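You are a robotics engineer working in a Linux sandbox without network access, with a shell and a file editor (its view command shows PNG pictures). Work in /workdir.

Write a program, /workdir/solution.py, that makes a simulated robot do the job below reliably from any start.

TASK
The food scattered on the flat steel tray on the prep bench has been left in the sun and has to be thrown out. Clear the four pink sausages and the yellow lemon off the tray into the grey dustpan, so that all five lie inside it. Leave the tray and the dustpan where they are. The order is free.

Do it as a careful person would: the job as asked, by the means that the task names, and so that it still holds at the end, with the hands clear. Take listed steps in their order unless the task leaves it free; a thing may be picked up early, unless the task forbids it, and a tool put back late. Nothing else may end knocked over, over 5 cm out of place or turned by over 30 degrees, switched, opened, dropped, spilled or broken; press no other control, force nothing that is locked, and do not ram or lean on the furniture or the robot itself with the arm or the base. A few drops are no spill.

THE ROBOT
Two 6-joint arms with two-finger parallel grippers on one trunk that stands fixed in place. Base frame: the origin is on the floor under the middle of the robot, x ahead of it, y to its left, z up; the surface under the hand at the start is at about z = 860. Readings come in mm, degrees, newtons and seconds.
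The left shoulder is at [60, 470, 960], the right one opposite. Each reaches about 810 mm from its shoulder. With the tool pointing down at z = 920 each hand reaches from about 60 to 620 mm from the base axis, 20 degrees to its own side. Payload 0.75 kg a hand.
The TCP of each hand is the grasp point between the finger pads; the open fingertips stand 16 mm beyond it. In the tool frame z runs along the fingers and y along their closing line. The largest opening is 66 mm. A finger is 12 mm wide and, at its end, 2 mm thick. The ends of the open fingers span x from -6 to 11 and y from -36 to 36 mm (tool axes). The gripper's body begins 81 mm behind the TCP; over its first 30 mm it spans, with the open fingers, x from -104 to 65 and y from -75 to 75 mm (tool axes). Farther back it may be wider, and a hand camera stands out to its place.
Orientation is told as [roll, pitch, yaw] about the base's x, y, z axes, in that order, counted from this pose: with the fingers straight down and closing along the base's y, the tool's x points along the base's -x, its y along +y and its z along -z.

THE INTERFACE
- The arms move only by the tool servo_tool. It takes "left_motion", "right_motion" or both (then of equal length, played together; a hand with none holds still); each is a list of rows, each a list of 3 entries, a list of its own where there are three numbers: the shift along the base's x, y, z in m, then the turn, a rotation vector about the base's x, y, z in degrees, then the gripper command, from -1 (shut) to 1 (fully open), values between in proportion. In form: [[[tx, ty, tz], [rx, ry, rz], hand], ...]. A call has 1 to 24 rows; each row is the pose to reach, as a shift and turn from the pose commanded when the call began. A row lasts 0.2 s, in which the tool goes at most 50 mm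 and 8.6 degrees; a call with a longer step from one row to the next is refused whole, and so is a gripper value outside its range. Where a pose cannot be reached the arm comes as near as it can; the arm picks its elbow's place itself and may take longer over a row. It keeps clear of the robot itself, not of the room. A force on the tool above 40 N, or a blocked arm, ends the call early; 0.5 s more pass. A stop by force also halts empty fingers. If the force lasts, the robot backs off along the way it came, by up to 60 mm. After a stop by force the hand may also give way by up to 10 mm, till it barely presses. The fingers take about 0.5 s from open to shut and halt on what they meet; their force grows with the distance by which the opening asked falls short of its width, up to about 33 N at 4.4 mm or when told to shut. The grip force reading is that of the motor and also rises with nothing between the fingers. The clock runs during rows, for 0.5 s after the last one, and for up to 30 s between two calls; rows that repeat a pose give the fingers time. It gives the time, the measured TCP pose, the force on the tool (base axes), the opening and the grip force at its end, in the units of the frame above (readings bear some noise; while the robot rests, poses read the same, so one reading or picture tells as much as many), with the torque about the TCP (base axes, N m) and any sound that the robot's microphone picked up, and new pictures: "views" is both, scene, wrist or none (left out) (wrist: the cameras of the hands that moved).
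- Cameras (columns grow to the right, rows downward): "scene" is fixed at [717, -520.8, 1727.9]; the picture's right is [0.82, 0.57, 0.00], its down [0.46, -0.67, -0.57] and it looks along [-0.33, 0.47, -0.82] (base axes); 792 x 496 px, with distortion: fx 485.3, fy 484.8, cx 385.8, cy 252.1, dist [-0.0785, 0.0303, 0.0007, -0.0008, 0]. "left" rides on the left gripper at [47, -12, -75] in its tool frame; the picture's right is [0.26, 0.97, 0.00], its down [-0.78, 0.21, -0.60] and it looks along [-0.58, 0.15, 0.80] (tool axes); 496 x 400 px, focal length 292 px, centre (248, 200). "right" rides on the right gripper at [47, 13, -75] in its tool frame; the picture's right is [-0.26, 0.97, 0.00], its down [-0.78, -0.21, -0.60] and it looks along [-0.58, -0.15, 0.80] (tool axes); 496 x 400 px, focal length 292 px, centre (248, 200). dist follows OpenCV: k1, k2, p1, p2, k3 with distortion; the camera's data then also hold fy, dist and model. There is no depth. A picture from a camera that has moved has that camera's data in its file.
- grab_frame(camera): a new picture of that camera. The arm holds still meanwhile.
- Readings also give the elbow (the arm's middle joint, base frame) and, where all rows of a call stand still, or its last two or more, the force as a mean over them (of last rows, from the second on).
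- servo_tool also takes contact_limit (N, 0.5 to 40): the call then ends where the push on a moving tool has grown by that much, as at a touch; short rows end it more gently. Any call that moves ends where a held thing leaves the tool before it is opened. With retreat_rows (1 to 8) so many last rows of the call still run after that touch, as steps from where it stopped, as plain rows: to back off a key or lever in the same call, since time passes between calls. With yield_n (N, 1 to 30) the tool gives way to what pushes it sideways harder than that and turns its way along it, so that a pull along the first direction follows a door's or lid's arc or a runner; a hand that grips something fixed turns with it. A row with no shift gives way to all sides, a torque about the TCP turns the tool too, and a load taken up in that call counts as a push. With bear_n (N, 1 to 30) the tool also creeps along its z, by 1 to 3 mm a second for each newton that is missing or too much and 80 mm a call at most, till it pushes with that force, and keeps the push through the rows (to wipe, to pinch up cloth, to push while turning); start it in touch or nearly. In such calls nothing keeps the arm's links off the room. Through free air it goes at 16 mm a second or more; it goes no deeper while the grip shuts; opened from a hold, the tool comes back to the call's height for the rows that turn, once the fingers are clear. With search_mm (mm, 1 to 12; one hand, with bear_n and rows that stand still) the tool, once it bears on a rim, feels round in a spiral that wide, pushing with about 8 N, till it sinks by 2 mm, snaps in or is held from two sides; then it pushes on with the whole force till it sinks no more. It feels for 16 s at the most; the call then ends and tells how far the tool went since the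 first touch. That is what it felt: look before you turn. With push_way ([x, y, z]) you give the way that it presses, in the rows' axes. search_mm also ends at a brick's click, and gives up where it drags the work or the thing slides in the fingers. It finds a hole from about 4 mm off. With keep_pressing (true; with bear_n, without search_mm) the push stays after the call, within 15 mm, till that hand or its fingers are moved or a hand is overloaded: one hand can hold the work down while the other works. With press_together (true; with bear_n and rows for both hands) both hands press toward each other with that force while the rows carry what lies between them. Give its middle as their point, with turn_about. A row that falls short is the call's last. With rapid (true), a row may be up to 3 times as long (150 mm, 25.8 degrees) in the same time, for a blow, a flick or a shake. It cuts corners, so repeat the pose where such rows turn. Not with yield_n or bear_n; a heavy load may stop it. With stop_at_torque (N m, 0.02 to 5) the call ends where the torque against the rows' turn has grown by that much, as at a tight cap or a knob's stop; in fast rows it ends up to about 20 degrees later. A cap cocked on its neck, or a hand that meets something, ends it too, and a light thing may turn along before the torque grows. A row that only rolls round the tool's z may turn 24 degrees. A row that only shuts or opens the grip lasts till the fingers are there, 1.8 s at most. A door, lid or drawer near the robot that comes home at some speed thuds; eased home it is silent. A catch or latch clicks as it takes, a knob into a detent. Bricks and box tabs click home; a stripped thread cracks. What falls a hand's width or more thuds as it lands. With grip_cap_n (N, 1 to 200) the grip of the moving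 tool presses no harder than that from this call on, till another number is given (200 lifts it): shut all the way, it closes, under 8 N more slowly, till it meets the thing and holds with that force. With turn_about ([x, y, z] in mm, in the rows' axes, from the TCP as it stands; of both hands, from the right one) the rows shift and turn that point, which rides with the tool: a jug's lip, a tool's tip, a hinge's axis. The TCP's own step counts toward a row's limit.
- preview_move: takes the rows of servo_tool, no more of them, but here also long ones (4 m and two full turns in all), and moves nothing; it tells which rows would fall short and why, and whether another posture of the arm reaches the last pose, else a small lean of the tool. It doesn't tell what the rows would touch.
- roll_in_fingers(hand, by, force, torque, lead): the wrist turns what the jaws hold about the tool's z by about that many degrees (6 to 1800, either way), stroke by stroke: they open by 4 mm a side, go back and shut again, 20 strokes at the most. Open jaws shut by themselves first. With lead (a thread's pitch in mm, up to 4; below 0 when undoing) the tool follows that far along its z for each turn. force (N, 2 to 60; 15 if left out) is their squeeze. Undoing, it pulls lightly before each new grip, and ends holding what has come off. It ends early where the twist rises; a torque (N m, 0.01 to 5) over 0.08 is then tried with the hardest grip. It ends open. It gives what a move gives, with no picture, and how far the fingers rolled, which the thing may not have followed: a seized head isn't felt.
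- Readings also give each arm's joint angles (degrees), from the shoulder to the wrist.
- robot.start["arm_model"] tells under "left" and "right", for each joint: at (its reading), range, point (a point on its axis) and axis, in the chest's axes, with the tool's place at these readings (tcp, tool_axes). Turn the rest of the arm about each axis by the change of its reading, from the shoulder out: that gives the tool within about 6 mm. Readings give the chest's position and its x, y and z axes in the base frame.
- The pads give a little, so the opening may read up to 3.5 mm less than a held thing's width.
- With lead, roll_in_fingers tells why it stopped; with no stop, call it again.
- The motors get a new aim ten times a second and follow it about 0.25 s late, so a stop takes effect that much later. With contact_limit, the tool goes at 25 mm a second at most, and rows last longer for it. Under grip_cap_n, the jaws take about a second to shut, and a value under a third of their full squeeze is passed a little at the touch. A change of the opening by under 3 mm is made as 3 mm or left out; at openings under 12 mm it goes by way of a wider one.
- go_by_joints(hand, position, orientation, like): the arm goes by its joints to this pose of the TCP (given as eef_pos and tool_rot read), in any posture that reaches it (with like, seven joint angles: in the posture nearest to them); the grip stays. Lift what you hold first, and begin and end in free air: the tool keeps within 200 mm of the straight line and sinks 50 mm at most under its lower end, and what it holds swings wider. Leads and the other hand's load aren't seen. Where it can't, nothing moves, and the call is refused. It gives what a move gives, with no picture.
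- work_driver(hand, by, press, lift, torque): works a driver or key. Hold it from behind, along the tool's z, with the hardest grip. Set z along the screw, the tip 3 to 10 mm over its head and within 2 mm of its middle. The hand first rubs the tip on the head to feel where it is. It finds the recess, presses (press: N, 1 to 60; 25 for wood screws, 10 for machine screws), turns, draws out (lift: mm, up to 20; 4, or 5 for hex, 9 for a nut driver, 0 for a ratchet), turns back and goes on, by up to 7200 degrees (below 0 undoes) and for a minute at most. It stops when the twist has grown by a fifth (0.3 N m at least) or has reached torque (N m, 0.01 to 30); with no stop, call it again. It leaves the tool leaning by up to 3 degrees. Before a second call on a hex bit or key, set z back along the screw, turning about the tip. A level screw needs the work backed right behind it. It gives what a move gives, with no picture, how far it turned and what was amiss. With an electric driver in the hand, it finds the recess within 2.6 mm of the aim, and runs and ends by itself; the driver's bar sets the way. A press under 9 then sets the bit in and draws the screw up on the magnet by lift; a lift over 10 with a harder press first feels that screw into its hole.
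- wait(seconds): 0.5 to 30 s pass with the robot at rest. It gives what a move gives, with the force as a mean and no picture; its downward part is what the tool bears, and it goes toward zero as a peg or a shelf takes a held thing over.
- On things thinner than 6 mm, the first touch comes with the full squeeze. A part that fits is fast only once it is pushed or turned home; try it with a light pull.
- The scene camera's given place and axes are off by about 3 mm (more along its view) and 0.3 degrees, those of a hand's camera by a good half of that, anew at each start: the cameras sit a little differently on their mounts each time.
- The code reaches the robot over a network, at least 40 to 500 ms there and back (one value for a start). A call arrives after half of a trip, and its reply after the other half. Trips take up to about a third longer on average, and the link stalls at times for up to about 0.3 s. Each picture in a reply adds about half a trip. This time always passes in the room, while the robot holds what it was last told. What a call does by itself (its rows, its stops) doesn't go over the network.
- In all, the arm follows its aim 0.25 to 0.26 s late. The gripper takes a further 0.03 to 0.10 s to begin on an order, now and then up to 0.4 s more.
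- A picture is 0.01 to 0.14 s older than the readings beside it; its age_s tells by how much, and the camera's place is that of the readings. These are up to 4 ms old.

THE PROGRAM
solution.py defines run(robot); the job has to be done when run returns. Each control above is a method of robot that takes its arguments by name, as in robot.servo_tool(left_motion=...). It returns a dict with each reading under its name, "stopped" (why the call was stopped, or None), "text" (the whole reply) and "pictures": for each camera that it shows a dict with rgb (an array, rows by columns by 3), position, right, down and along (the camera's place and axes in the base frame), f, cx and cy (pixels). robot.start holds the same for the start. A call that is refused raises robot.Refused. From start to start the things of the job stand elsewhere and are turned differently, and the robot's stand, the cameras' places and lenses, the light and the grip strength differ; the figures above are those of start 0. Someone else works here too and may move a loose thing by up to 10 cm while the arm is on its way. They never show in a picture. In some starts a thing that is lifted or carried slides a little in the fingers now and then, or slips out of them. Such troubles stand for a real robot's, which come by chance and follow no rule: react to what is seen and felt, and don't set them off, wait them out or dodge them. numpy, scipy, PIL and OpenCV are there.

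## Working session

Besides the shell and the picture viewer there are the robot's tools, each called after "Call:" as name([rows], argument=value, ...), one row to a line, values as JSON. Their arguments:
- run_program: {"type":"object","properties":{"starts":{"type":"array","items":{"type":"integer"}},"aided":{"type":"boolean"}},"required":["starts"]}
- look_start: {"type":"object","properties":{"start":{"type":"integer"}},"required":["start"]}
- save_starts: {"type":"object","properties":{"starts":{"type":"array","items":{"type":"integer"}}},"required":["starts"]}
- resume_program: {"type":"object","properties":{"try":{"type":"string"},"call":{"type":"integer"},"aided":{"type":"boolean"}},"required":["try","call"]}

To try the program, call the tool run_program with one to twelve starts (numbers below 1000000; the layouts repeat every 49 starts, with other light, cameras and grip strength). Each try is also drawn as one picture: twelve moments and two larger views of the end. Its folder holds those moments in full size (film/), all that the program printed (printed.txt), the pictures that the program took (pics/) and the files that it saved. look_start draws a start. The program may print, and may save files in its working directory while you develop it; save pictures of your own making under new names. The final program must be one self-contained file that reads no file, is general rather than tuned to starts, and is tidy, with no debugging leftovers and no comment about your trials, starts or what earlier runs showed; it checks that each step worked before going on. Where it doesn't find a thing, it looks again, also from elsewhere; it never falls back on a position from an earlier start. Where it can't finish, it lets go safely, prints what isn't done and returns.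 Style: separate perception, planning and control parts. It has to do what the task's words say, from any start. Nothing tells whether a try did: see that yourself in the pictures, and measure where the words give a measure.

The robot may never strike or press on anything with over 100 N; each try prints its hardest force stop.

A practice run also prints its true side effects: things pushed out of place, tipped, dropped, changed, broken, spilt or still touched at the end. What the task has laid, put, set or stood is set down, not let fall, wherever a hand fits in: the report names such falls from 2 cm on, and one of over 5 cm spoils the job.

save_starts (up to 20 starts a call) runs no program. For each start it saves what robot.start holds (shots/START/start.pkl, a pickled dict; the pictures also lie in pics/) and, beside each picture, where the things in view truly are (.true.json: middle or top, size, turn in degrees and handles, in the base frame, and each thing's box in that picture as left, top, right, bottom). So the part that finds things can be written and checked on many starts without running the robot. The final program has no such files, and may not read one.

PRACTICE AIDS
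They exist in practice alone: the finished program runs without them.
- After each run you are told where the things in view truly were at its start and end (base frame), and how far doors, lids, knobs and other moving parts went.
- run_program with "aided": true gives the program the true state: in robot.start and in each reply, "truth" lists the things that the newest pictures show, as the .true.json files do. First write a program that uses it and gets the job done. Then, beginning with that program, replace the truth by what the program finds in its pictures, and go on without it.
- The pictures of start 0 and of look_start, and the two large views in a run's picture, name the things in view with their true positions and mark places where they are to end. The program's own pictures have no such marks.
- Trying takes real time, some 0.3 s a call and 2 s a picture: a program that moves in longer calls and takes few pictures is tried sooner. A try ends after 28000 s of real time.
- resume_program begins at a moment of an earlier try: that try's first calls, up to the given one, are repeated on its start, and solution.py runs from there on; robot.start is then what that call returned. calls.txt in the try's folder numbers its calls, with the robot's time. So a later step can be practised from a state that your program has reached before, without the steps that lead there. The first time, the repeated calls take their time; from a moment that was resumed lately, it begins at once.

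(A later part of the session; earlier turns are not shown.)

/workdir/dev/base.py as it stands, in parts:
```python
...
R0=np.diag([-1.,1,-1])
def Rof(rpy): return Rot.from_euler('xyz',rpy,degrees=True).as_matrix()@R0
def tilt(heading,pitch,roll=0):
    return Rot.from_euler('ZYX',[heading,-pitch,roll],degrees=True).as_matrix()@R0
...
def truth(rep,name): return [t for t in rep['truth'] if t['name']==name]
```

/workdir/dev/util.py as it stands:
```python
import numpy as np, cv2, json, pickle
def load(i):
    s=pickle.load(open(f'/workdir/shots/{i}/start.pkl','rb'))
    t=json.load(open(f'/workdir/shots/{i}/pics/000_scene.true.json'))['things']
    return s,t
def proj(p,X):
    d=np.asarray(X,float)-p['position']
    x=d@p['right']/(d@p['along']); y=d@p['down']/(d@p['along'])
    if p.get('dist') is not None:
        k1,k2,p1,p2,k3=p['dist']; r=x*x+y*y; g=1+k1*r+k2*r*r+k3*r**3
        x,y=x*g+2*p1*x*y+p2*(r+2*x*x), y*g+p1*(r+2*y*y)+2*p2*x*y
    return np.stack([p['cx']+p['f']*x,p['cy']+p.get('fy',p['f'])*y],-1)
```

View /workdir/dev/m0.png

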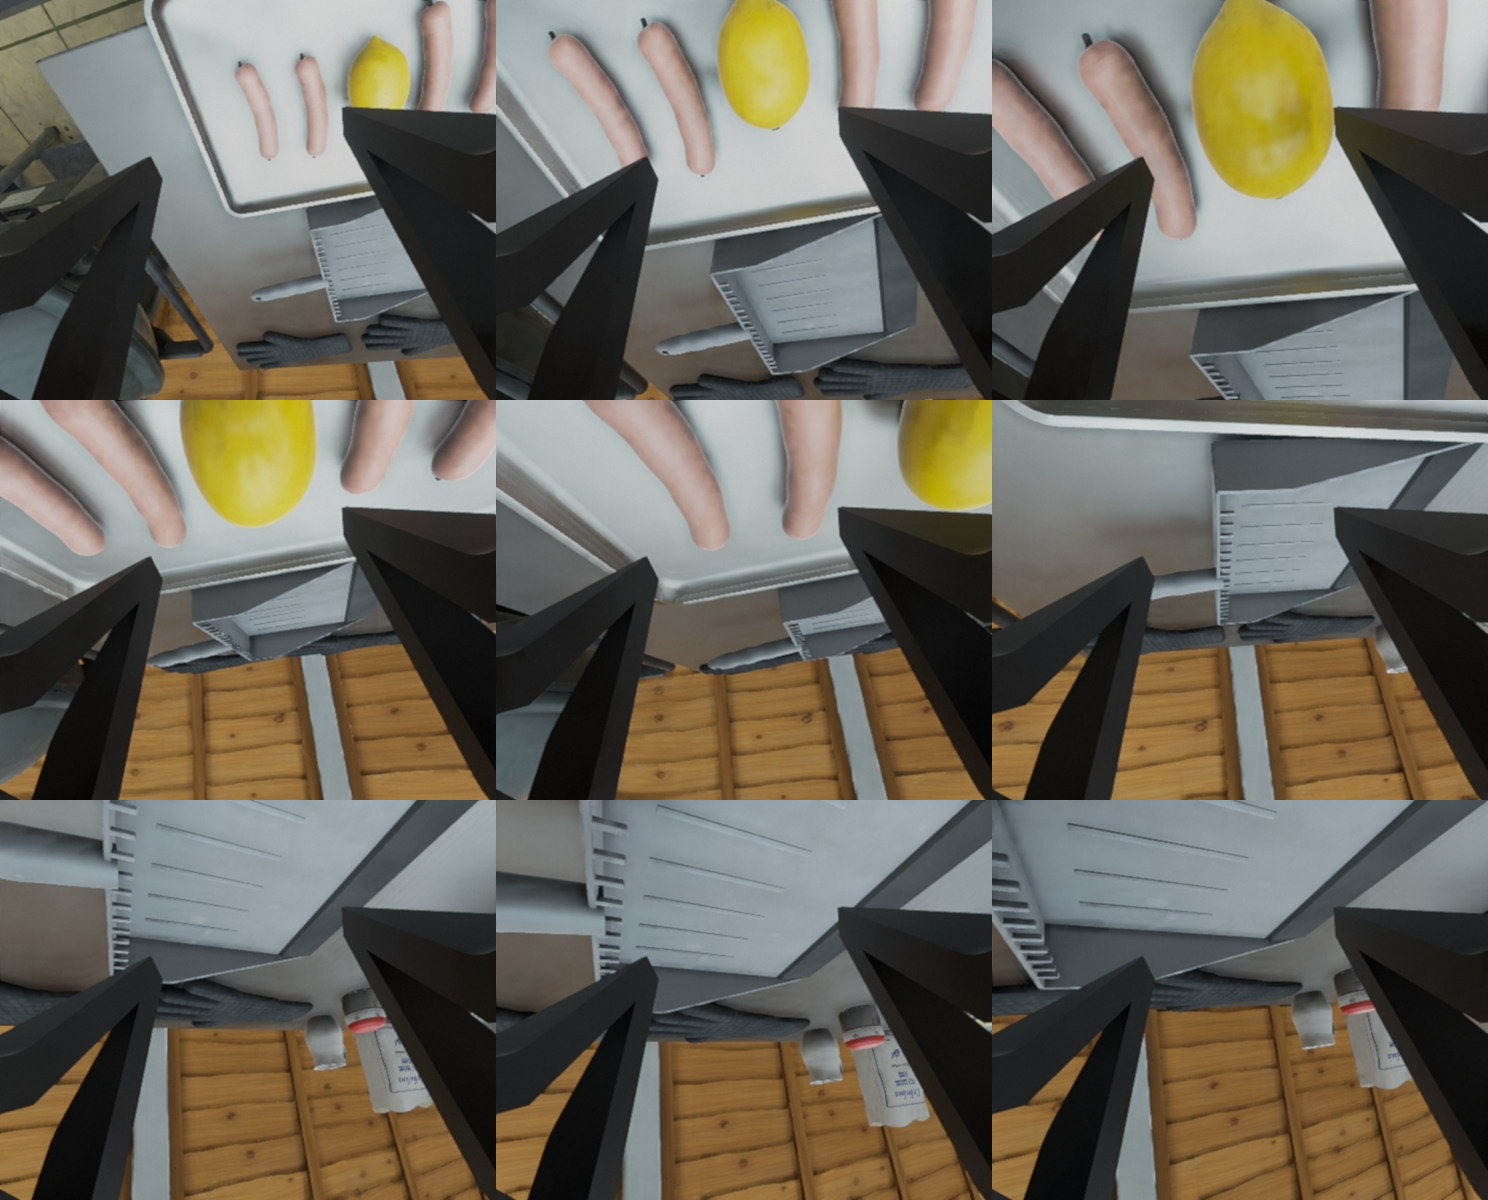

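```bash
cd /workdir; cat > dev/kin.py <<'E'
import numpy as np
from scipy.spatial.transform import Rotation as Rot
L1=np.hypot(300,60);L2=300.;L3=200.;OFF=np.degrees(np.arctan2(60,300))
def Rz(a): a=np.radians(a);c,s=np.cos(a),np.sin(a);return np.array([[c,-s,0],[s,c,0],[0,0,1]])
def Ry(a): a=np.radians(a);c,s=np.cos(a),np.sin(a);return np.array([[c,0,s],[0,1,0],[-s,0,c]])
def Rx(a): a=np.radians(a);c,s=np.cos(a),np.sin(a);return np.array([[1,0,0],[0,c,-s],[0,s,c]])
T=np.array([[0,0,1],[0,1,0],[-1,0,0.]])
def fk(h,q):
    sg=1 if h=='right' else -1
    S=np.array([60,-470*sg,960.])
    R=Rz(sg*q[0])@Ry(q[1]); e=S+R@[60,0,300]
    R=R@Ry(q[2]-90); w=e+R@[300,0,0]
    R=R@Rx(sg*q[3])@Ry(q[4])@Rx(sg*q[5])
    return w+R@[L3,0,0],R@T
def ik(h,p,Rt):
    sg=1 if h=='right' else -1
    S=np.array([60,-470*sg,960.]); R=Rt@T.T
    w=p-L3*R[:,0]-S
    a=np.degrees(np.arctan2(w[1],w[0])); r=np.hypot(*w[:2]); d=np.linalg.norm(w)
    b=np.degrees(np.arccos(np.clip((d*d-L1*L1-L2*L2)/(2*L1*L2),-1,1)))
    el=np.degrees(np.arctan2(w[2],r)+np.arctan2(L2*np.sin(np.radians(b)),L1+L2*np.cos(np.radians(b))))
    q1=90-OFF-el;q2=b+OFF
    M=(Rz(a)@Ry(q1+q2-90)).T@R
    q4=np.degrees(np.arccos(M[0,0]));q3=np.degrees(np.arctan2(M[1,0],-M[2,0]));q5=np.degrees(np.arctan2(M[0,1],M[0,2]))
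    return np.array([sg*a,q1,q2,sg*q3,q4,sg*q5])
def jq(r,h): return np.delete(np.array(r[h+'_joint angles']),2)
E
cat > dev/an1.py <<'E'
from kin import *; from base import *
from util import load
np.set_printoptions(precision=1,suppress=True,linewidth=200)
log=pickle.load(open('/workdir/runs/003_start0/log.pkl','rb'));s,_=load(0)
for h in('left','right'):
  for r in (s,log[-2]):
    p,R=fk(h,jq(r,h));print(p-r[h+'_eef_pos'],Rot.from_matrix(R@Rof(r[h+'_tool_rot']).T).as_rotvec(degrees=True), ik(h,np.array(r[h+'_eef_pos']),Rof(r[h+'_tool_rot']))-jq(r,h))
tg=[([340,-15,1020],tilt(0,0))]*3+[([340,-15,960],tilt(0,0)),([320,-15,960],tilt(0,30)),([320,-110,940],tilt(0,30)),([450,-110,1000],tilt(20,30)),([580,-60,1000],tilt(38,35)),([580,-60,960],tilt(38,35)),([620,-30,960],tilt(38,45)),([620,-30,930],tilt(38,45)),([580,-60,1000],tilt(38,35))]
h='right';pc=np.array(s[h+'_eef_pos']);Rc=Rof(s[h+'_tool_rot']);prev=s;qp=ik(h,pc,Rc)
for (p,R),r in zip(tg,log[1:]):
    pc=pc+p-prev[h+'_eef_pos'];Rc=R@Rof(prev[h+'_tool_rot']).T@Rc
    qc=ik(h,pc,Rc);qr=ik(h,np.array(r[h+'_eef_pos']),Rof(r[h+'_tool_rot']))
    print('dq',qc-qp,'err',qr-qc,'perr',r[h+'_eef_pos']-pc,r[h+'_contact_force']);qp=qc;prev=r
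E
cd dev; python3 an1.py
```

```text
[-0.1 -0.4 -0.7] [ 0.1  0.1 -0.1] [-0.  -0.1  0.1 -0.  -0.1  0.1]
[ 0.2 -0.3  0.3] [-0.1 -0.  -0. ] [ 0.  -0.   0.1 -0.1  0.   0. ]
[ 0.1  0.6 -0.7] [-0.   0.1 -0. ] [ 0.  -0.1  0.  -0.1  0.  -0. ]
[ 0.5 -0.  -0.1] [-0.1 -0.  -0.1] [ 0.  -0.1  0.3  0.1 -0.1 -0.1]
dq [ -1.5  28.  -23.8   0.1  -4.7  -1.5] err [ 0.1 -1.4  2.6 -0.  -1.3  0.1] perr [-2.1 -1.8  0. ] [-17.2, -25.9, -11.9]
dq [-0.1  1.6 -2.9  0.   1.5 -0.1] err [ 0.2 -1.8  3.3 -0.1 -1.7  0.1] perr [-2.6 -1.8  0.6] [-17.4, -27.5, -11.5]
dq [-0.1  0.3 -0.5  0.   0.3 -0. ] err [ 0.1 -1.3  2.3 -0.  -1.1  0.2] perr [-2.  -1.4  0.7] [-5.7, -5.9, -0.8]
dq [  0.   -3.9  18.8  -0.  -15.   -0.1] err [-0.   1.4  1.2  0.  -0.6  0.2] perr [ -1.4  -2.2 -19.1] [15.7, 28.0, 3.2]
dq [ 12.4 -14.   25.6 -30.7 -21.8  20.3] err [-0.1  0.8  1.4  0.4 -0.8 -0.5] perr [ -1.6  -2.9 -16. ] [7.7, 21.7, 1.0]
dq [ -4.5 -14.5  26.7  -2.8 -11.9   4.6] err [ 0.2  0.7  0.5  0.2 -0.3 -0.4] perr [-2.4 -0.6 -8.7] [6.0, 17.2, -2.2]
dq [-18.8   5.7 -19.   17.1  -3.8 -48.2] err [-0.2 -0.5  0.6  0.8 -0.1 -0.7] perr [-2.4 -1.6 -0.1] [-13.1, -13.4, -4.9]
dq [ -9.   26.9 -41.6  15.4   6.1 -34. ] err [-0.3 -1.2  2.6  1.3 -0.8 -0.6] perr [-4.2 -2.8 -3. ] [-25.3, -18.4, -7.2]
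dq [ 0.2  0.2  6.9 -0.8 -7.2  0.3] err [-0.5 -1.   1.6  1.9 -0.3 -1.5] perr [-2.9 -2.6  1.3] [5.9, 5.6, 7.0]
dq [  0.1   8.6 -11.1  -0.8  -7.    0.8] err [-0.6 -1.1  2.5  2.3 -0.3 -2. ] perr [-3.3 -4.7 -5.5] [-24.9, -18.9, -2.1]
dq [ 0.1 -0.   4.9 -0.4 -5.9  0.6] err [-0.7 -0.6  0.9  2.4  0.2 -2.5] perr [-0.4 -4.3 -0.4] [7.8, 4.8, 5.9]
dq [ 0.2 -8.9 -0.4  0.9 19.9 -0.8] err [-0.6  1.9  1.6  1.5 -0.3 -1.4] perr [ -0.3  -3.5 -33.1] [-1.8, -1.1, -9.7]
```

```bash
cd /workdir; cat > dev/e2.py <<'E'
def run(robot):
    np.set_printoptions(precision=2,suppress=True,linewidth=200)
    h='right'; s=robot.start
    pc=np.array(s[h+'_eef_pos']);Rc=R0.copy(); log=[]
    def rep(tag,r):
        qc=ik(h,pc,Rc);qr=jq(r,h)
        log.append((tag,pc.copy(),Rc.copy(),r))
        print(tag,'t',r['t'],'cmd',pc,'perr',r[h+'_eef_pos']-pc,'qerr',(qr-qc).round(1),'F',r[h+'_contact_force'],r['stopped'])
    def go(d,R=None,n=1,hold=0,tag='',**kw):
        nonlocal pc,Rc
        d=np.array(d,float); rv=np.zeros(3) if R is None else Rot.from_matrix(R@Rc.T).as_rotvec(degrees=True)
        rows=[[list(d*k/n/1000),list(rv*k/n),1] for k in list(range(1,n+1))+[n]*hold]
        r=robot.servo_tool(right_motion=rows,**kw); pc=pc+d
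        if R is not None: Rc=R
        rep(tag+str(d),r)
    rep('start',s)
    go([0,0,0])
    go(np.array([350,-150,1000])-pc,n=6)
    rep('wait',robot.wait(seconds=1));rep('wait',robot.wait(seconds=5))
    go([0,0,0],n=5)
    for k in range(6): go([0,0,-5])
    for k in range(8): go([0,0,5])
    rep('wait',robot.wait(seconds=3))
    for k in range(6): go([0,0,-5])
    for k in range(4): go([0,3,0])
    for k in range(4): go([0,-3,0])
    go([0,0,60],n=3);go([0,0,-60],n=3);go([0,0,60],n=20);go([0,0,-60],n=20)
    go([0,0,60],n=3,hold=10);go([0,0,-60],n=3,hold=10)
    pickle.dump(log,open('log.pkl','wb'))
E
cat dev/base.py dev/kin.py dev/e2.py > solution.py
```

```text
(no output)
```

Call:
run_program(starts=[0], aided=true)

```text
start 0: the program ran to its end; ended at 71 s after 40 calls; force stops 0; side effects: none; picture: runs/004_start0/film.png
truly, at the start (base frame, mm): lemon middle [340.0, -15.0, 892.0], turned 0.0 degrees; dustpan middle [635.0, -61.0, 892.0], turned 93.0 degrees; sausage middle [350.0, -140.0, 876.0], turned 2.0 degrees; sausage middle [360.0, -80.0, 876.0], turned -2.0 degrees; sausage middle [345.0, 45.0, 876.0], turned 2.0 degrees; sausage middle [350.0, 100.0, 876.0], turned 0.0 degrees; steel tray middle [350.0, -20.0, 870.0], turned -90.0 degrees; potato middle [370.0, 280.0, 886.0], turned 0.0 degrees
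truly, at the end (base frame, mm): lemon middle [340.0, -15.0, 892.0], turned 0.0 degrees; dustpan middle [635.0, -61.0, 892.0], turned 93.0 degrees; sausage middle [350.0, -140.0, 876.0], turned 2.0 degrees; sausage middle [360.0, -80.0, 876.0], turned -2.0 degrees; sausage middle [345.0, 45.0, 876.0], turned 2.0 degrees; sausage middle [350.0, 100.0, 876.0], turned 0.0 degrees; steel tray middle [350.0, -20.0, 870.0], turned -90.0 degrees; potato middle [370.0, 280.0, 886.0], turned 0.0 degrees
.1  0.4 -0.3  0.1  0.8 -0. ] F [8.3, 10.1, 5.9] None
[ 0.  0. -5.] t 36.1 cmd [ 350. -150. 1000.] perr [-0.4 -1.8 -0.2] qerr [-0.1  0.3 -0.3  0.1  0.7 -0. ] F [6.5, 8.3, 6.0] None
[ 0.  0. -5.] t 37.3 cmd [ 350. -150.  995.] perr [-0.6 -1.8  0.2] qerr [-0.1  0.1 -0.2  0.1  0.6 -0. ] F [6.8, 6.7, 5.2] None
[ 0.  0. -5.] t 38.5 cmd [ 350. -150.  990.] perr [-0.8 -1.8  0.8] qerr [-0.1 -0.  -0.1  0.1  0.6 -0. ] F [5.3, 6.4, 5.5] None
[ 0.  0. -5.] t 39.7 cmd [ 350. -150.  985.] perr [-1.1 -2.3  2.1] qerr [-0.1 -0.2 -0.2  0.1  0.7 -0. ] F [5.9, 5.7, 6.1] None
[ 0.  0. -5.] t 40.8 cmd [ 350. -150.  980.] perr [-1.3 -2.3  3. ] qerr [-0.1 -0.2 -0.1  0.1  0.7 -0.1] F [4.9, 5.6, 6.0] None
[0. 3. 0.] t 42.0 cmd [ 350. -147.  980.] perr [-1.7 -4.9  2.8] qerr [-0.3 -0.7  0.5  0.1  0.5 -0.3] F [-7.0, -8.8, -2.3] None
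[0. 3. 0.] t 43.2 cmd [ 350. -144.  980.] perr [-2.1 -5.5  1.6] qerr [-0.3 -0.8  0.9  0.1  0.3 -0.3] F [-10.9, -12.6, -5.8] None
[0. 3. 0.] t 44.4 cmd [ 350. -141.  980.] perr [-2.7 -4.9  2.2] qerr [-0.2 -0.8  0.8  0.1  0.2 -0.3] F [-11.3, -13.3, -6.4] None
[0. 3. 0.] t 45.6 cmd [ 350. -138.  980.] perr [-2.6 -4.8  1.9] qerr [-0.2 -0.8  0.9  0.1  0.3 -0.3] F [-10.7, -13.7, -5.6] None
[ 0. -3.  0.] t 46.8 cmd [ 350. -141.  980.] perr [-2.6 -1.5  1.7] qerr [ 0.1 -0.2  0.1  0.1  0.5 -0. ] F [-1.1, 0.4, 2.3] None
[ 0. -3.  0.] t 48.0 cmd [ 350. -144.  980.] perr [-1.7 -0.4  0.5] qerr [ 0.2  0.2 -0.3  0.1  0.7  0.1] F [6.1, 7.3, 4.3] None
[ 0. -3.  0.] t 49.2 cmd [ 350. -147.  980.] perr [-1.3 -1.2 -3.5] qerr [ 0.   0.6 -0.2  0.1  0.6  0. ] F [8.3, 10.5, 4.1] None
[ 0. -3.  0.] t 50.4 cmd [ 350. -150.  980.] perr [-1.6 -0.9 -6.7] qerr [ 0.1  1.  -0.1  0.1  0.5 -0. ] F [10.8, 13.6, 3.6] None
[ 0.  0. 60.] t 51.9 cmd [ 350. -150. 1040.] perr [ -1.3  -1.9 -13.6] qerr [-0.1  1.3  0.8  0.1  0.1 -0.1] F [-0.5, -0.8, -8.7] None
[  0.   0. -60.] t 53.5 cmd [ 350. -150.  980.] perr [-1.1 -1.6 -0.7] qerr [-0.1  0.4 -0.3  0.1  0.8 -0.1] F [6.8, 8.5, 4.4] None
[ 0.  0. 60.] t 58.5 cmd [ 350. -150. 1040.] perr [ -0.7  -1.6 -10.6] qerr [-0.1  1.2  0.5  0.1  0.3 -0.1] F [-3.0, -2.0, -9.1] None
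[  0.   0. -60.] t 63.5 cmd [ 350. -150.  980.] perr [-0.6 -1.4  1. ] qerr [-0.1  0.2 -0.4  0.1  0.8 -0.1] F [5.8, 7.8, 5.6] None
[ 0.  0. 60.] t 67.1 cmd [ 350. -150. 1040.] perr [-0.3 -1.6 -8.2] qerr [-0.1  1.   0.2  0.1  0.4 -0.1] F [-2.8, -2.1, -7.8] None
[  0.   0. -60.] t 70.6 cmd [ 350. -150.  980.] perr [-1.3 -2.   0.6] qerr [-0.1  0.1 -0.2  0.1  0.8 -0.1] F [6.4, 6.2, 3.8] None
```

```bash
cd /workdir; cat $(ls -d runs/* | tail -1)/printed.txt | head -24
```

```text
start t 0.0 cmd [ 266.3 -114.5 1133.7] perr [0. 0. 0.] qerr [ 0.   0.6 -0.7  0.   0.7  0. ] F [0.6, 0.3, 1.0] None
[0. 0. 0.] t 1.0 cmd [ 266.3 -114.5 1133.7] perr [0. 0. 0.] qerr [ 0.   0.6 -0.7  0.   0.8  0. ] F [-0.7, -0.8, -1.4] None
[  83.7  -35.5 -133.7] t 3.2 cmd [ 350. -150. 1000.] perr [-2.1 -0.9  7.5] qerr [ 0.1 -0.6 -0.5  0.   0.9  0.1] F [1.2, 3.2, 6.7] None
wait t 5.2 cmd [ 350. -150. 1000.] perr [-2.  -1.4  6.3] qerr [ 0.1 -0.5 -0.3  0.   0.7  0.1] F [0.1, 1.1, 6.1] None
wait t 11.1 cmd [ 350. -150. 1000.] perr [-2.  -1.7  4.7] qerr [-0.  -0.4 -0.2  0.   0.7  0.1] F [-2.2, 0.0, 3.3] None
[0. 0. 0.] t 13.1 cmd [ 350. -150. 1000.] perr [-2.  -1.8  4.3] qerr [-0.  -0.4 -0.1  0.   0.6  0.1] F [-1.7, -0.8, 3.3] None
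[ 0.  0. -5.] t 14.3 cmd [ 350. -150.  995.] perr [-1.5 -1.3  5.9] qerr [-0.  -0.6 -0.2  0.   0.6  0.1] F [1.7, 2.9, 7.1] None
[ 0.  0. -5.] t 15.5 cmd [ 350. -150.  990.] perr [-1.  -1.   6.9] qerr [-0.  -0.5 -0.5  0.   0.8  0.1] F [1.0, 2.2, 7.9] None
[ 0.  0. -5.] t 16.7 cmd [ 350. -150.  985.] perr [-1.5 -1.4  6.1] qerr [-0.  -0.7 -0.2  0.1  0.7 -0. ] F [1.5, 4.1, 6.8] None
[ 0.  0. -5.] t 17.9 cmd [ 350. -150.  980.] perr [-1.1 -1.2  6.8] qerr [-0.  -0.6 -0.4  0.1  0.8 -0. ] F [1.2, 1.4, 6.8] None
[ 0.  0. -5.] t 19.1 cmd [ 350. -150.  975.] perr [-1.2 -1.6  7. ] qerr [-0.  -0.7 -0.3  0.1  0.8 -0. ] F [1.4, 3.1, 6.4] None
[ 0.  0. -5.] t 20.3 cmd [ 350. -150.  970.] perr [-1.  -1.2  6.6] qerr [-0.  -0.6 -0.4  0.1  0.8 -0. ] F [1.1, 2.2, 6.4] None
[0. 0. 5.] t 21.5 cmd [ 350. -150.  975.] perr [-2.2 -2.4  1.1] qerr [-0.  -0.3  0.4  0.1  0.4 -0. ] F [-6.1, -5.6, -3.0] None
[0. 0. 5.] t 22.6 cmd [ 350. -150.  980.] perr [-2.7 -3.4 -1.8] qerr [-0.  -0.2  0.7  0.1  0.2 -0. ] F [-10.0, -9.3, -6.2] None
[0. 0. 5.] t 23.8 cmd [ 350. -150.  985.] perr [-2.3 -3.  -2.5] qerr [-0.  -0.1  0.5  0.1  0.3 -0. ] F [-8.8, -9.4, -6.7] None
[0. 0. 5.] t 25.0 cmd [ 350. -150.  990.] perr [-2.7 -3.5 -4.5] qerr [-0.1  0.1  0.8  0.1  0.2 -0. ] F [-7.6, -7.2, -7.1] None
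[0. 0. 5.] t 26.2 cmd [ 350. -150.  995.] perr [-2.4 -3.1 -4.6] qerr [-0.1  0.2  0.6  0.1  0.3 -0. ] F [-7.5, -6.9, -7.9] None
[0. 0. 5.] t 27.4 cmd [ 350. -150. 1000.] perr [-2.4 -3.3 -6.1] qerr [-0.1  0.4  0.7  0.1  0.2 -0. ] F [-6.6, -5.4, -7.2] None
[0. 0. 5.] t 28.6 cmd [ 350. -150. 1005.] perr [-2.3 -3.5 -7.4] qerr [-0.1  0.5  0.8  0.1  0.2 -0. ] F [-4.9, -6.3, -8.1] None
[0. 0. 5.] t 29.8 cmd [ 350. -150. 1010.] perr [-1.9 -3.2 -7.3] qerr [-0.1  0.6  0.8  0.1  0.3 -0. ] F [-5.6, -5.7, -8.4] None
wait t 33.8 cmd [ 350. -150. 1010.] perr [-1.7 -2.9 -5.8] qerr [-0.1  0.5  0.6  0.1  0.3 -0. ] F [-2.9, -2.1, -5.5] None
[ 0.  0. -5.] t 34.9 cmd [ 350. -150. 1005.] perr [-0.6 -2.  -1.2] qerr [-0.1  0.4 -0.3  0.1  0.8 -0. ] F [8.3, 10.1, 5.9] None
[ 0.  0. -5.] t 36.1 cmd [ 350. -150. 1000.] perr [-0.4 -1.8 -0.2] qerr [-0.1  0.3 -0.3  0.1  0.7 -0. ] F [6.5, 8.3, 6.0] None
[ 0.  0. -5.] t 37.3 cmd [ 350. -150.  995.] perr [-0.6 -1.8  0.2] qerr [-0.1  0.1 -0.2  0.1  0.6 -0. ] F [6.8, 6.7, 5.2] None
```

```bash
cd /workdir; python3 -c "
import cv2,numpy as np
ims=[cv2.resize(cv2.imread(f'shots/{i}/pics/000_{\"left\" if i%2 else \"right\"}.png'),None,fx=0.62,fy=0.62,interpolation=cv2.INTER_AREA) for i in range(1,26)]
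cv2.imwrite('dev/m0.png',np.vstack([np.hstack(ims[j:j+5]) for j in range(0,25,5)]))
"
```

```text
(no output)
```

View /workdir/dev/m0.png

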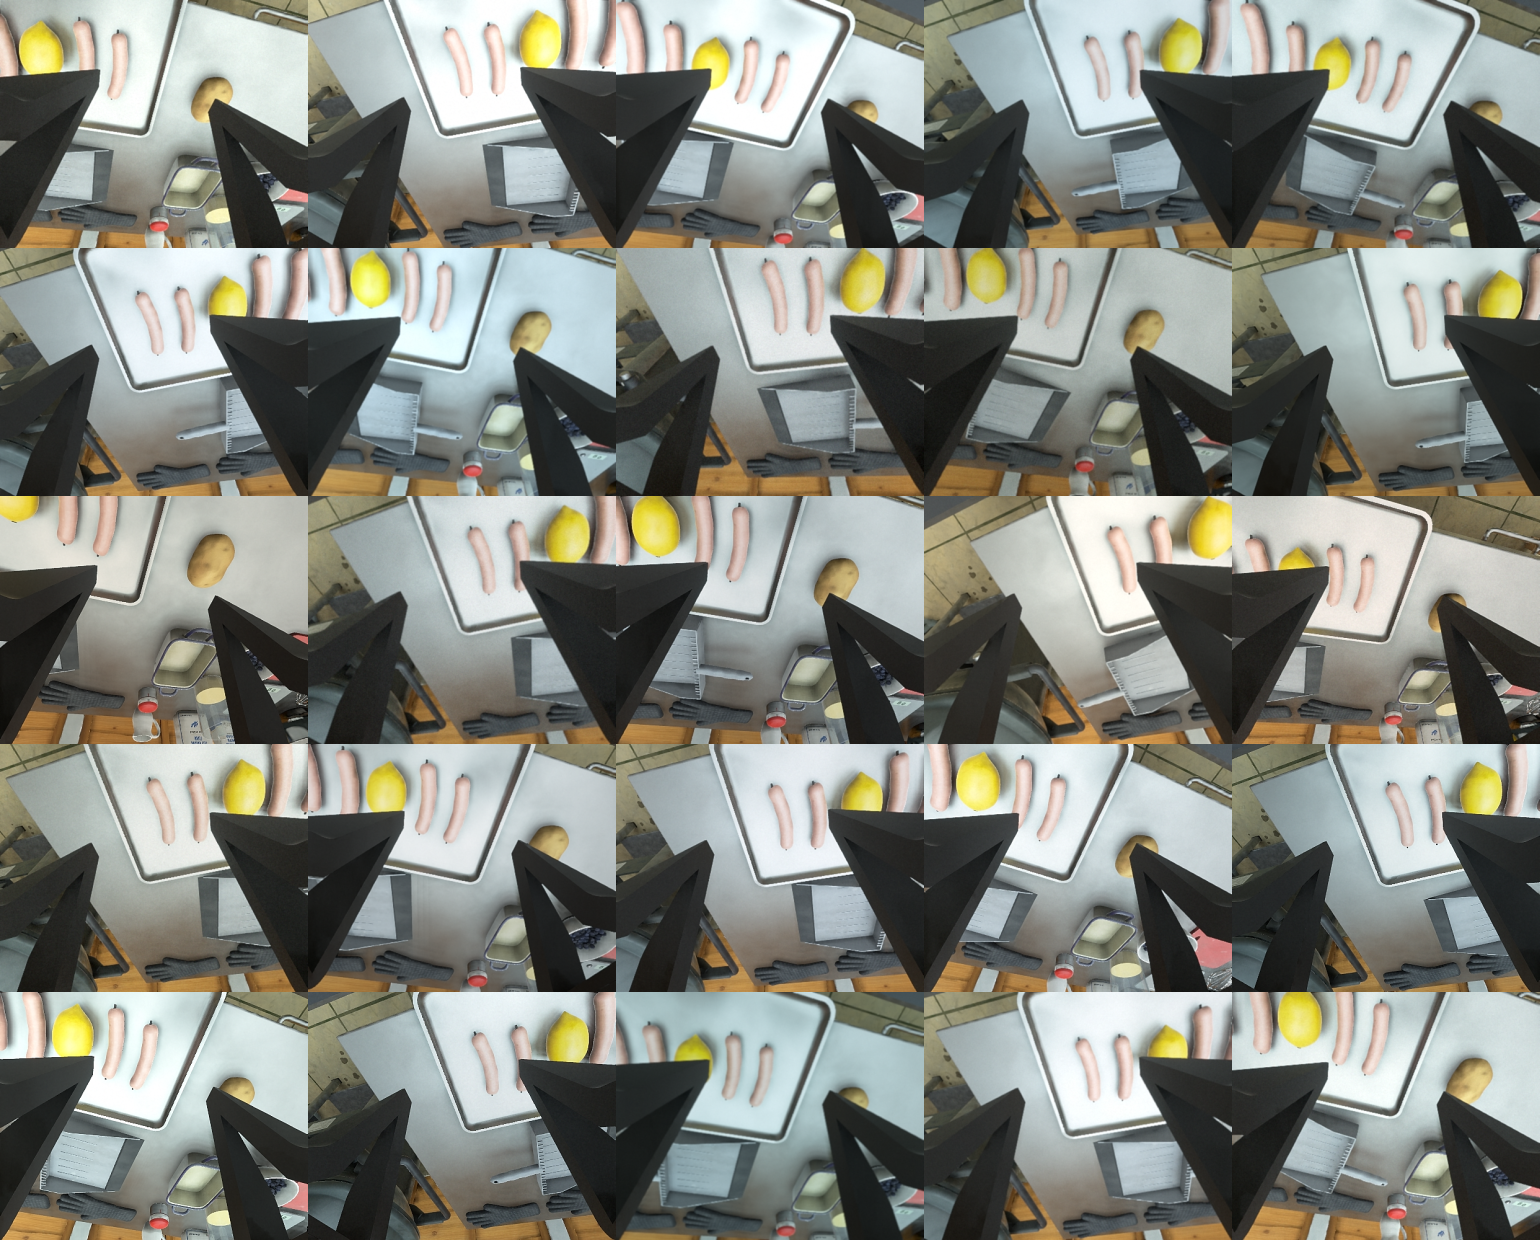

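```bash
cd /workdir; cat > dev/col.py <<'E'
from util import *
np.set_printoptions(precision=2,suppress=True,linewidth=200)
def chroma(rgb):
    im=cv2.GaussianBlur(rgb.astype(np.float32),(0,0),0.7)+4
    L=np.log(im); a=L[...,0]-L[...,1]; b=L[...,1]-L[...,2]
    m=(im.min(-1)>70)&(im.max(-1)<250)&(abs(a)<0.22)&(abs(b)<0.15)
    a0,b0=np.median(a[m]),np.median(b[m])
    return a-a0,b-b0,im.mean(-1),(a0,b0)
out=[]
for i in range(30):
    s,t=load(i);p=s['pictures']['scene']
    a,b,v,w=chroma(p['rgb'])
    row=[]
    for n in('sausage','lemon','potato','steel tray'):
        pts=np.array([np.array(x['centre'])+[dx,dy,0] for x in t if x['name']==n for dx in(-20,-10,0,10,20) for dy in ((-3,0,3) if n!='steel tray' else (-170,170))])
        if n=='steel tray': pts[:,0]+=60
        uv=proj(p,pts).round().astype(int);uv=uv[(uv[:,0]<792)&(uv[:,1]<496)]
        if len(uv): row+= [n[:3],np.array([np.median(x[uv[:,1],uv[:,0]]) for x in (a,b,v)])]
    if i%2==0: print(i,np.array(w),*row)
    if i in(3,8,24,20):
        c=proj(p,[450,0,860]); f=lambda im: cv2.getRectSubPix(im.astype(np.float32),(396,300),tuple(c))
        out.append(np.vstack([f(a-0.3*b)*1000+60]))
    if i in(3,13,18,23):
        a,b,v,w=chroma(s['pictures']['left']['rgb']); out.append(cv2.resize((a-0.3*b)*1000+60,(396,300)))
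cv2.imwrite('m0.png',np.clip(np.vstack([np.hstack(out[:4]),np.hstack(out[4:])]),0,255))
E
cd dev; python3 col.py
```

```text
0 [-0.07 -0.02] sau [  0.22   0.07 188.3 ] lem [  0.11   1.   184.31] pot [  0.2    0.43 169.11] ste [  0.     0.   206.84]
2 [-0.08 -0.02] sau [  0.23   0.07 185.68] lem [  0.12   1.1  191.68] pot [  0.21   0.44 170.08] ste [  0.01   0.   211.15]
4 [-0.06 -0.02] sau [  0.21   0.07 190.39] lem [  0.11   0.91 185.65] pot [  0.2    0.43 165.26] ste [  0.02   0.03 148.62]
6 [-0.05  0.02] sau [  0.15   0.04 222.42] lem [  0.08   0.5  214.32] pot [  0.13   0.35 204.37] ste [  0.04   0.05 137.52]
8 [-0.06  0.01] sau [  0.2    0.06 172.  ] lem [  0.1    0.82 170.56] pot [  0.16   0.41 159.35] ste [  0.05   0.03 116.89]
10 [-0.07  0.01] sau [  0.16   0.05 234.49] lem [  0.08   0.54 219.71] pot [  0.15   0.38 213.4 ] ste [  0.05   0.03 164.26]
12 [-0.04  0.01] sau [  0.19   0.06 198.51] lem [  0.1    0.61 195.97] pot [  0.16   0.39 181.97] ste [  0.03   0.03 130.86]
14 [-0.1  -0.03] sau [  0.17   0.06 213.31] lem [  0.08   0.59 206.18] pot [  0.15   0.39 189.02] ste [  0.02   0.06 122.4 ]
16 [-0.05  0.01] sau [  0.25   0.09 158.78] lem [  0.12   1.2  176.74] pot [  0.23   0.46 152.9 ] ste [  0.03   0.03 180.9 ]
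18 [-0.05 -0.01] sau [  0.21   0.07 175.91] lem [  0.11   0.95 171.61] pot [  0.23   0.45 143.85] ste [  0.01   0.01 177.22]
20 [-0.1  -0.03] sau [  0.17   0.05 223.98] lem [  0.11   0.62 206.85] pot [  0.16   0.38 196.03] ste [  0.06   0.04 141.62]
22 [-0.06  0.  ] sau [  0.26   0.09 138.9 ] lem [  0.14   1.39 153.06] pot [  0.24   0.46 132.2 ] ste [  0.03   0.01 186.52]
24 [-0.11 -0.02] sau [  0.2    0.07 198.59] lem [  0.12   0.99 182.71] pot [  0.22   0.44 162.75] ste [  0.02   0.01 199.6 ]
26 [-0.05  0.  ] sau [  0.19   0.06 187.29] lem [  0.11   0.76 180.86] pot [  0.19   0.42 162.61] ste [  0.01   0.03 144.85]
28 [-0.03  0.  ] sau [  0.17   0.06 220.26] lem [  0.1    0.59 206.2 ] ste [  0.01   0.01 188.56][ WARN:0@1.758] global loadsave.cpp:1063 imwrite_ Unsupported depth image for selected encoder is fallbacked to CV_8U.
```

View /workdir/dev/m0.png

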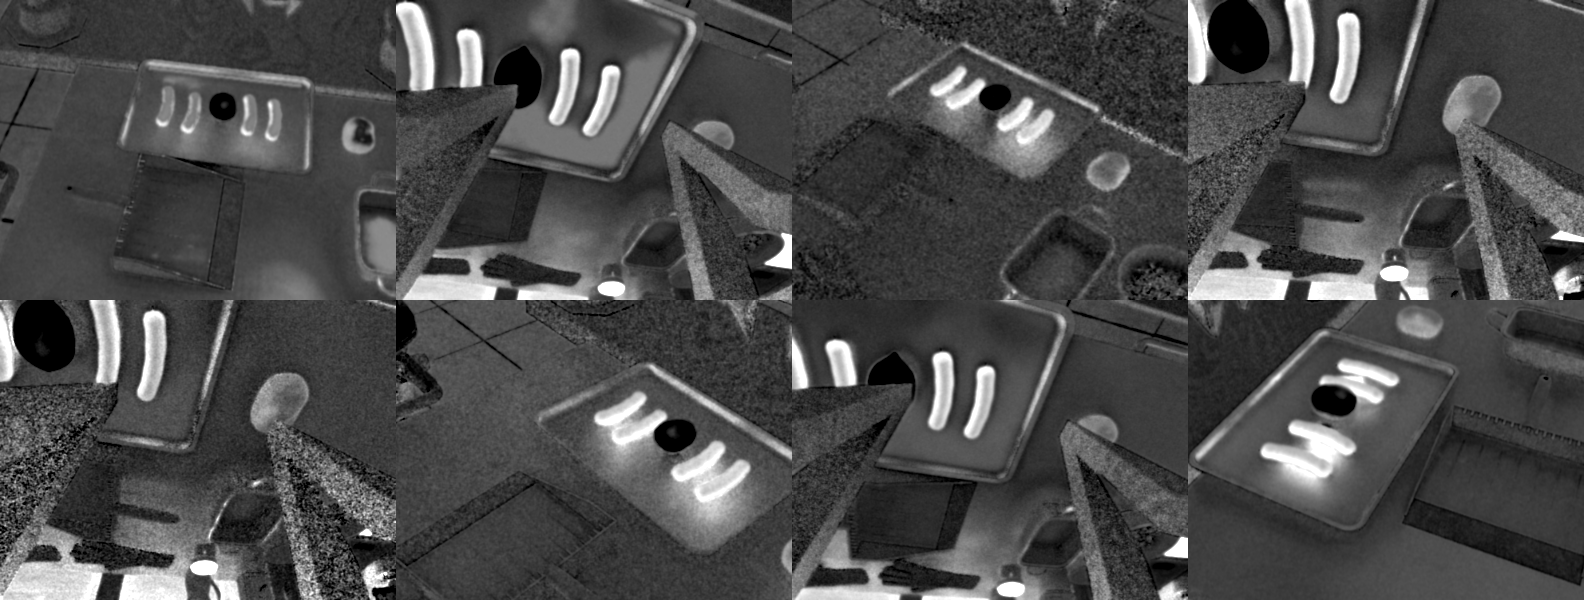

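```bash
cd /workdir; cat > dev/e3.py <<'E'
def run(robot):
    np.set_printoptions(precision=1,suppress=True,linewidth=200)
    s=robot.start; log=[s]
    cmd={h:[np.array(s[h+'_eef_pos']),Rof(s[h+'_tool_rot'])] for h in('left','right')}
    def go(h,p,R,views='wrist'):
        pc,Rc=cmd[h]
        d=np.array(p,float)-pc; rv=Rot.from_matrix(R@Rc.T).as_rotvec(degrees=True)
        n=int(max(1,np.ceil(np.linalg.norm(d)/35),np.ceil(np.linalg.norm(rv)/7)))
        rows=[[list(d*k/n/1000),list(rv*k/n),1] for k in list(range(1,n+1))+[n]]
        r=robot.servo_tool(**{h+'_motion':rows,'views':views}); cmd[h]=[np.array(p,float),R]
        r['hand']=h;r['cmd']=cmd[h];log.append(r)
        if r['stopped']: print(r['stopped'])
    tr=np.array(truth(s,'steel tray')[0]['centre']); dp=truth(s,'dustpan')[0]
    a=np.radians(dp['yaw']); fl=np.array(dp['centre'])+38*np.array([np.cos(a),np.sin(a),0])
    for h,o,sg in(('right','left',1),('left','right',-1)):
        go(o,[250,330*sg,1120],tilt(0,0),'none')
        S=np.array([60,-470*sg,960])
        for dx,dy,z,hd,pt,rl in ((-70,-40,1060,0,0,0),(-60,-40,1000,0,0,0),(-70,-100,1000,15,0,0),(-130,-40,1010,0,20,0),(-130,10,980,0,25,15),(-120,-110,960,0,35,0),(-100,-120,1020,35,15,0),(-20,-130,1030,70,0,0),(-70,-20,1000,-20,10,20),(30,-60,1040,0,-20,0)):
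            p=np.array([tr[0]+dx,tr[1]+dy*sg,z]);R=tilt(hd*sg,pt,rl*sg)
            if np.linalg.norm(p-200*R[:,2]-S)<592: go(h,p,R)
        v=fl[:2]-S[:2];hd=np.degrees(np.arctan2(v[1],v[0]));v/=np.linalg.norm(v)
        for rad,z,pt,dh in((520,1040,0,0),(580,1000,15,0),(620,990,25,0),(650,980,35,0),(600,1000,30,-30),(600,1000,30,25),(680,970,45,0),(560,1000,25,0)):
            p=np.array([*(S[:2]+rad*v),z]);R=tilt(hd+dh*sg,pt)
            if np.linalg.norm(p-200*R[:,2]-S)<592: go(h,p,R)
        go(h,[330,-200*sg,1080],tilt(0,0),'none')
    pickle.dump(log,open('log.pkl','wb'))
E
cat dev/base.py dev/kin.py dev/e3.py > solution.py
```

```text
(no output)
```

Call:
run_program(starts=[0,2,7], aided=true)

```text
start 0: the program ran to its end; ended at 93 s after 38 calls; force stops 0; side effects: none; picture: runs/005_start0/film.png
truly, at the start (base frame, mm): lemon middle [340.0, -15.0, 892.0], turned 0.0 degrees; dustpan middle [635.0, -61.0, 892.0], turned 93.0 degrees; sausage middle [350.0, -140.0, 876.0], turned 2.0 degrees; sausage middle [360.0, -80.0, 876.0], turned -2.0 degrees; sausage middle [345.0, 45.0, 876.0], turned 2.0 degrees; sausage middle [350.0, 100.0, 876.0], turned 0.0 degrees; steel tray middle [350.0, -20.0, 870.0], turned -90.0 degrees; potato middle [370.0, 280.0, 886.0], turned 0.0 degrees
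truly, at the end (base frame, mm): lemon middle [340.0, -15.0, 892.0], turned 0.0 degrees; dustpan middle [635.0, -61.0, 892.0], turned 93.0 degrees; sausage middle [350.0, -140.0, 876.0], turned 2.0 degrees; sausage middle [360.0, -80.0, 876.0], turned -2.0 degrees; sausage middle [345.0, 45.0, 876.0], turned 2.0 degrees; sausage middle [350.0, 100.0, 876.0], turned 0.0 degrees; potato middle [370.0, 280.0, 886.0], turned 0.0 degrees; steel tray middle [350.0, -20.0, 870.0], turned -90.0 degrees; small enamel baking dish middle [625.0, 325.0, 890.0], turned 0.0 degrees; berry bowl middle [570.0, 485.0, 894.0], turned -90.0 degrees
truly, parts that move: middle bench drawer slides from 0 (shut) to 360 (open) mm: 0 at the start, 0 to 0 on the way, 0 at the end; dial turns from 0 (shut) to 355 (open) degrees: 0 at the start, 0 to 0 on the way, 0 at the end; right bench drawer slides from 0 (shut) to 360 (open) mm: 0 at the start, 0 to 0 on the way, 0 at the end

start 2: the program ran to its end; ended at 79 s after 37 calls; force stops 0; side effects: none; picture: runs/005_start2/film.png
truly, at the start (base frame, mm): lemon middle [340.0, -65.0, 892.0], turned 0.0 degrees; dustpan middle [676.0, -24.0, 892.0], turned -94.0 degrees; sausage middle [350.0, -190.0, 876.0], turned 2.0 degrees; sausage middle [360.0, -130.0, 876.0], turned -2.0 degrees; sausage middle [345.0, -5.0, 876.0], turned 2.0 degrees; sausage middle [350.0, 50.0, 876.0], turned 0.0 degrees; steel tray middle [350.0, -70.0, 870.0], turned -90.0 degrees; potato middle [370.0, 230.0, 886.0], turned 0.0 degrees
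truly, at the end (base frame, mm): lemon middle [340.0, -65.0, 892.0], turned 0.0 degrees; dustpan middle [676.0, -24.0, 892.0], turned -94.0 degrees; sausage middle [350.0, -190.0, 876.0], turned 2.0 degrees; sausage middle [360.0, -130.0, 876.0], turned -2.0 degrees; sausage middle [345.0, -5.0, 876.0], turned 2.0 degrees; sausage middle [350.0, 50.0, 876.0], turned 0.0 degrees; potato middle [370.0, 230.0, 886.0], turned 0.0 degrees; steel tray middle [350.0, -70.0, 870.0], turned -90.0 degrees; small enamel baking dish middle [625.0, 275.0, 890.0], turned 0.0 degrees; berry bowl middle [570.0, 435.0, 894.0], turned -90.0 degrees
truly, parts that move: middle bench drawer slides from 0 (shut) to 360 (open) mm: 0 at the start, 0 to 0 on the way, 0 at the end; right bench drawer slides from 0 (shut) to 360 (open) mm: 0 at the start, 0 to 0 on the way, 0 at the end; dial turns from 0 (shut) to 355 (open) degrees: 0 at the start, 0 to 0 on the way, 0 at the end

start 7: the program ran to its end; ended at 71 s after 38 calls; force stops 0; side effects: none; picture: runs/005_start7/film.png
truly, at the start (base frame, mm): lemon middle [340.0, 35.0, 892.0], turned 0.0 degrees; dustpan middle [678.0, 96.0, 892.0], turned -88.0 degrees; sausage middle [350.0, -90.0, 876.0], turned 2.0 degrees; sausage middle [360.0, -30.0, 876.0], turned -2.0 degrees; sausage middle [345.0, 95.0, 876.0], turned 2.0 degrees; sausage middle [350.0, 150.0, 876.0], turned 0.0 degrees; potato middle [370.0, 330.0, 886.0], turned 0.0 degrees; steel tray middle [350.0, 30.0, 870.0], turned -90.0 degrees
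truly, at the end (base frame, mm): lemon middle [340.0, 35.0, 892.0], turned 0.0 degrees; dustpan middle [678.0, 96.0, 892.0], turned -88.0 degrees; sausage middle [350.0, -90.0, 876.0], turned 2.0 degrees; sausage middle [360.0, -30.0, 876.0], turned -2.0 degrees; sausage middle [345.0, 95.0, 876.0], turned 2.0 degrees; sausage middle [350.0, 150.0, 876.0], turned 0.0 degrees; potato middle [370.0, 330.0, 886.0], turned 0.0 degrees; steel tray middle [350.0, 30.0, 870.0], turned -90.0 degrees; small enamel baking dish middle [625.0, 375.0, 890.0], turned 0.0 degrees
truly, parts that move: middle bench drawer slides from 0 (shut) to 360 (open) mm: 0 at the start, 0 to 0 on the way, 0 at the end; right bench drawer slides from 0 (shut) to 360 (open) mm: 0 at the start, 0 to 0 on the way, 0 at the end; dial turns from 0 (shut) to 355 (open) degrees: 0 at the start, 0 to 0 on the way, 0 at the end
```

```bash
cd /workdir/dev; cat > shapes0.py <<'E'
import numpy as np
from util import proj
def rotz(a): c,s=np.cos(a),np.sin(a); return np.array([[c,-s,0],[s,c,0],[0,0,1]])
def pan_lines(P=None):
    P=P or dict(front=171.5,lip=123,back=-49,half=122.5,top=50,knee=5,lipz=6,floor=3,t=3,end=160,endz=8)
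    g=P; h=g['half']; L=[]
    L.append(([g['front'],-h,0.5],[g['front'],h,0.5]))
    L.append(([g['lip'],-h+3,g['lipz']],[g['lip'],h-3,g['lipz']]))
    L.append(([g['back']+1.5,-h,g['top']],[g['back']+1.5,h,g['top']]))
    L.append(([g['back']+3,-h+3,g['floor']],[g['back']+3,h-3,g['floor']]))
    for s in(-1,1):
        L.append(([g['back'],s*(h-1.5),g['top']],[g['knee'],s*(h-1.5),g['top']]))
        L.append(([g['knee'],s*(h-1.5),g['top']],[g['end'],s*(h-1.5),g['endz']]))
        L.append(([g['back']+3,s*(h-3),g['floor']],[g['lip'],s*(h-3),g['floor']]))
        L.append(([g['back'],s*h,0],[g['front'],s*h,0]))
    return np.array(L)
E
cat > an2.py <<'E'
from util import *; from shapes0 import *
log=pickle.load(open('/workdir/runs/005_start7/log.pkl','rb'))
T=log[0]['truth'];out=[]
for r in log[1:]:
    if not r.get('pictures'): continue
    p=r['pictures'][r['hand']];im=p['rgb'][...,::-1].copy()
    for t in T:
        c=np.array(t['centre'])
        if t['name']=='dustpan':
            for l in pan_lines():
                X=np.linspace(l[0],l[1],30)@rotz(np.radians(t['yaw'])).T+[c[0],c[1],860]
                X=X[(X-p['position'])@p['along']>20]
                for u in proj(p,X): cv2.circle(im,tuple(int(x) for x in u),1,(0,0,255),-1)
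        elif (c-p['position'])@p['along']>20:
            cv2.circle(im,tuple(int(x) for x in proj(p,c)),4,(255,0,0),-1)
    out.append(cv2.resize(im,None,fx=0.6,fy=0.6,interpolation=cv2.INTER_AREA))
print(len(out))
out=out[-20:]
cv2.imwrite('m0.png',np.vstack([np.hstack(out[j:j+5]) for j in range(0,20,5)]))
E
python3 an2.py
```

```text
34
```

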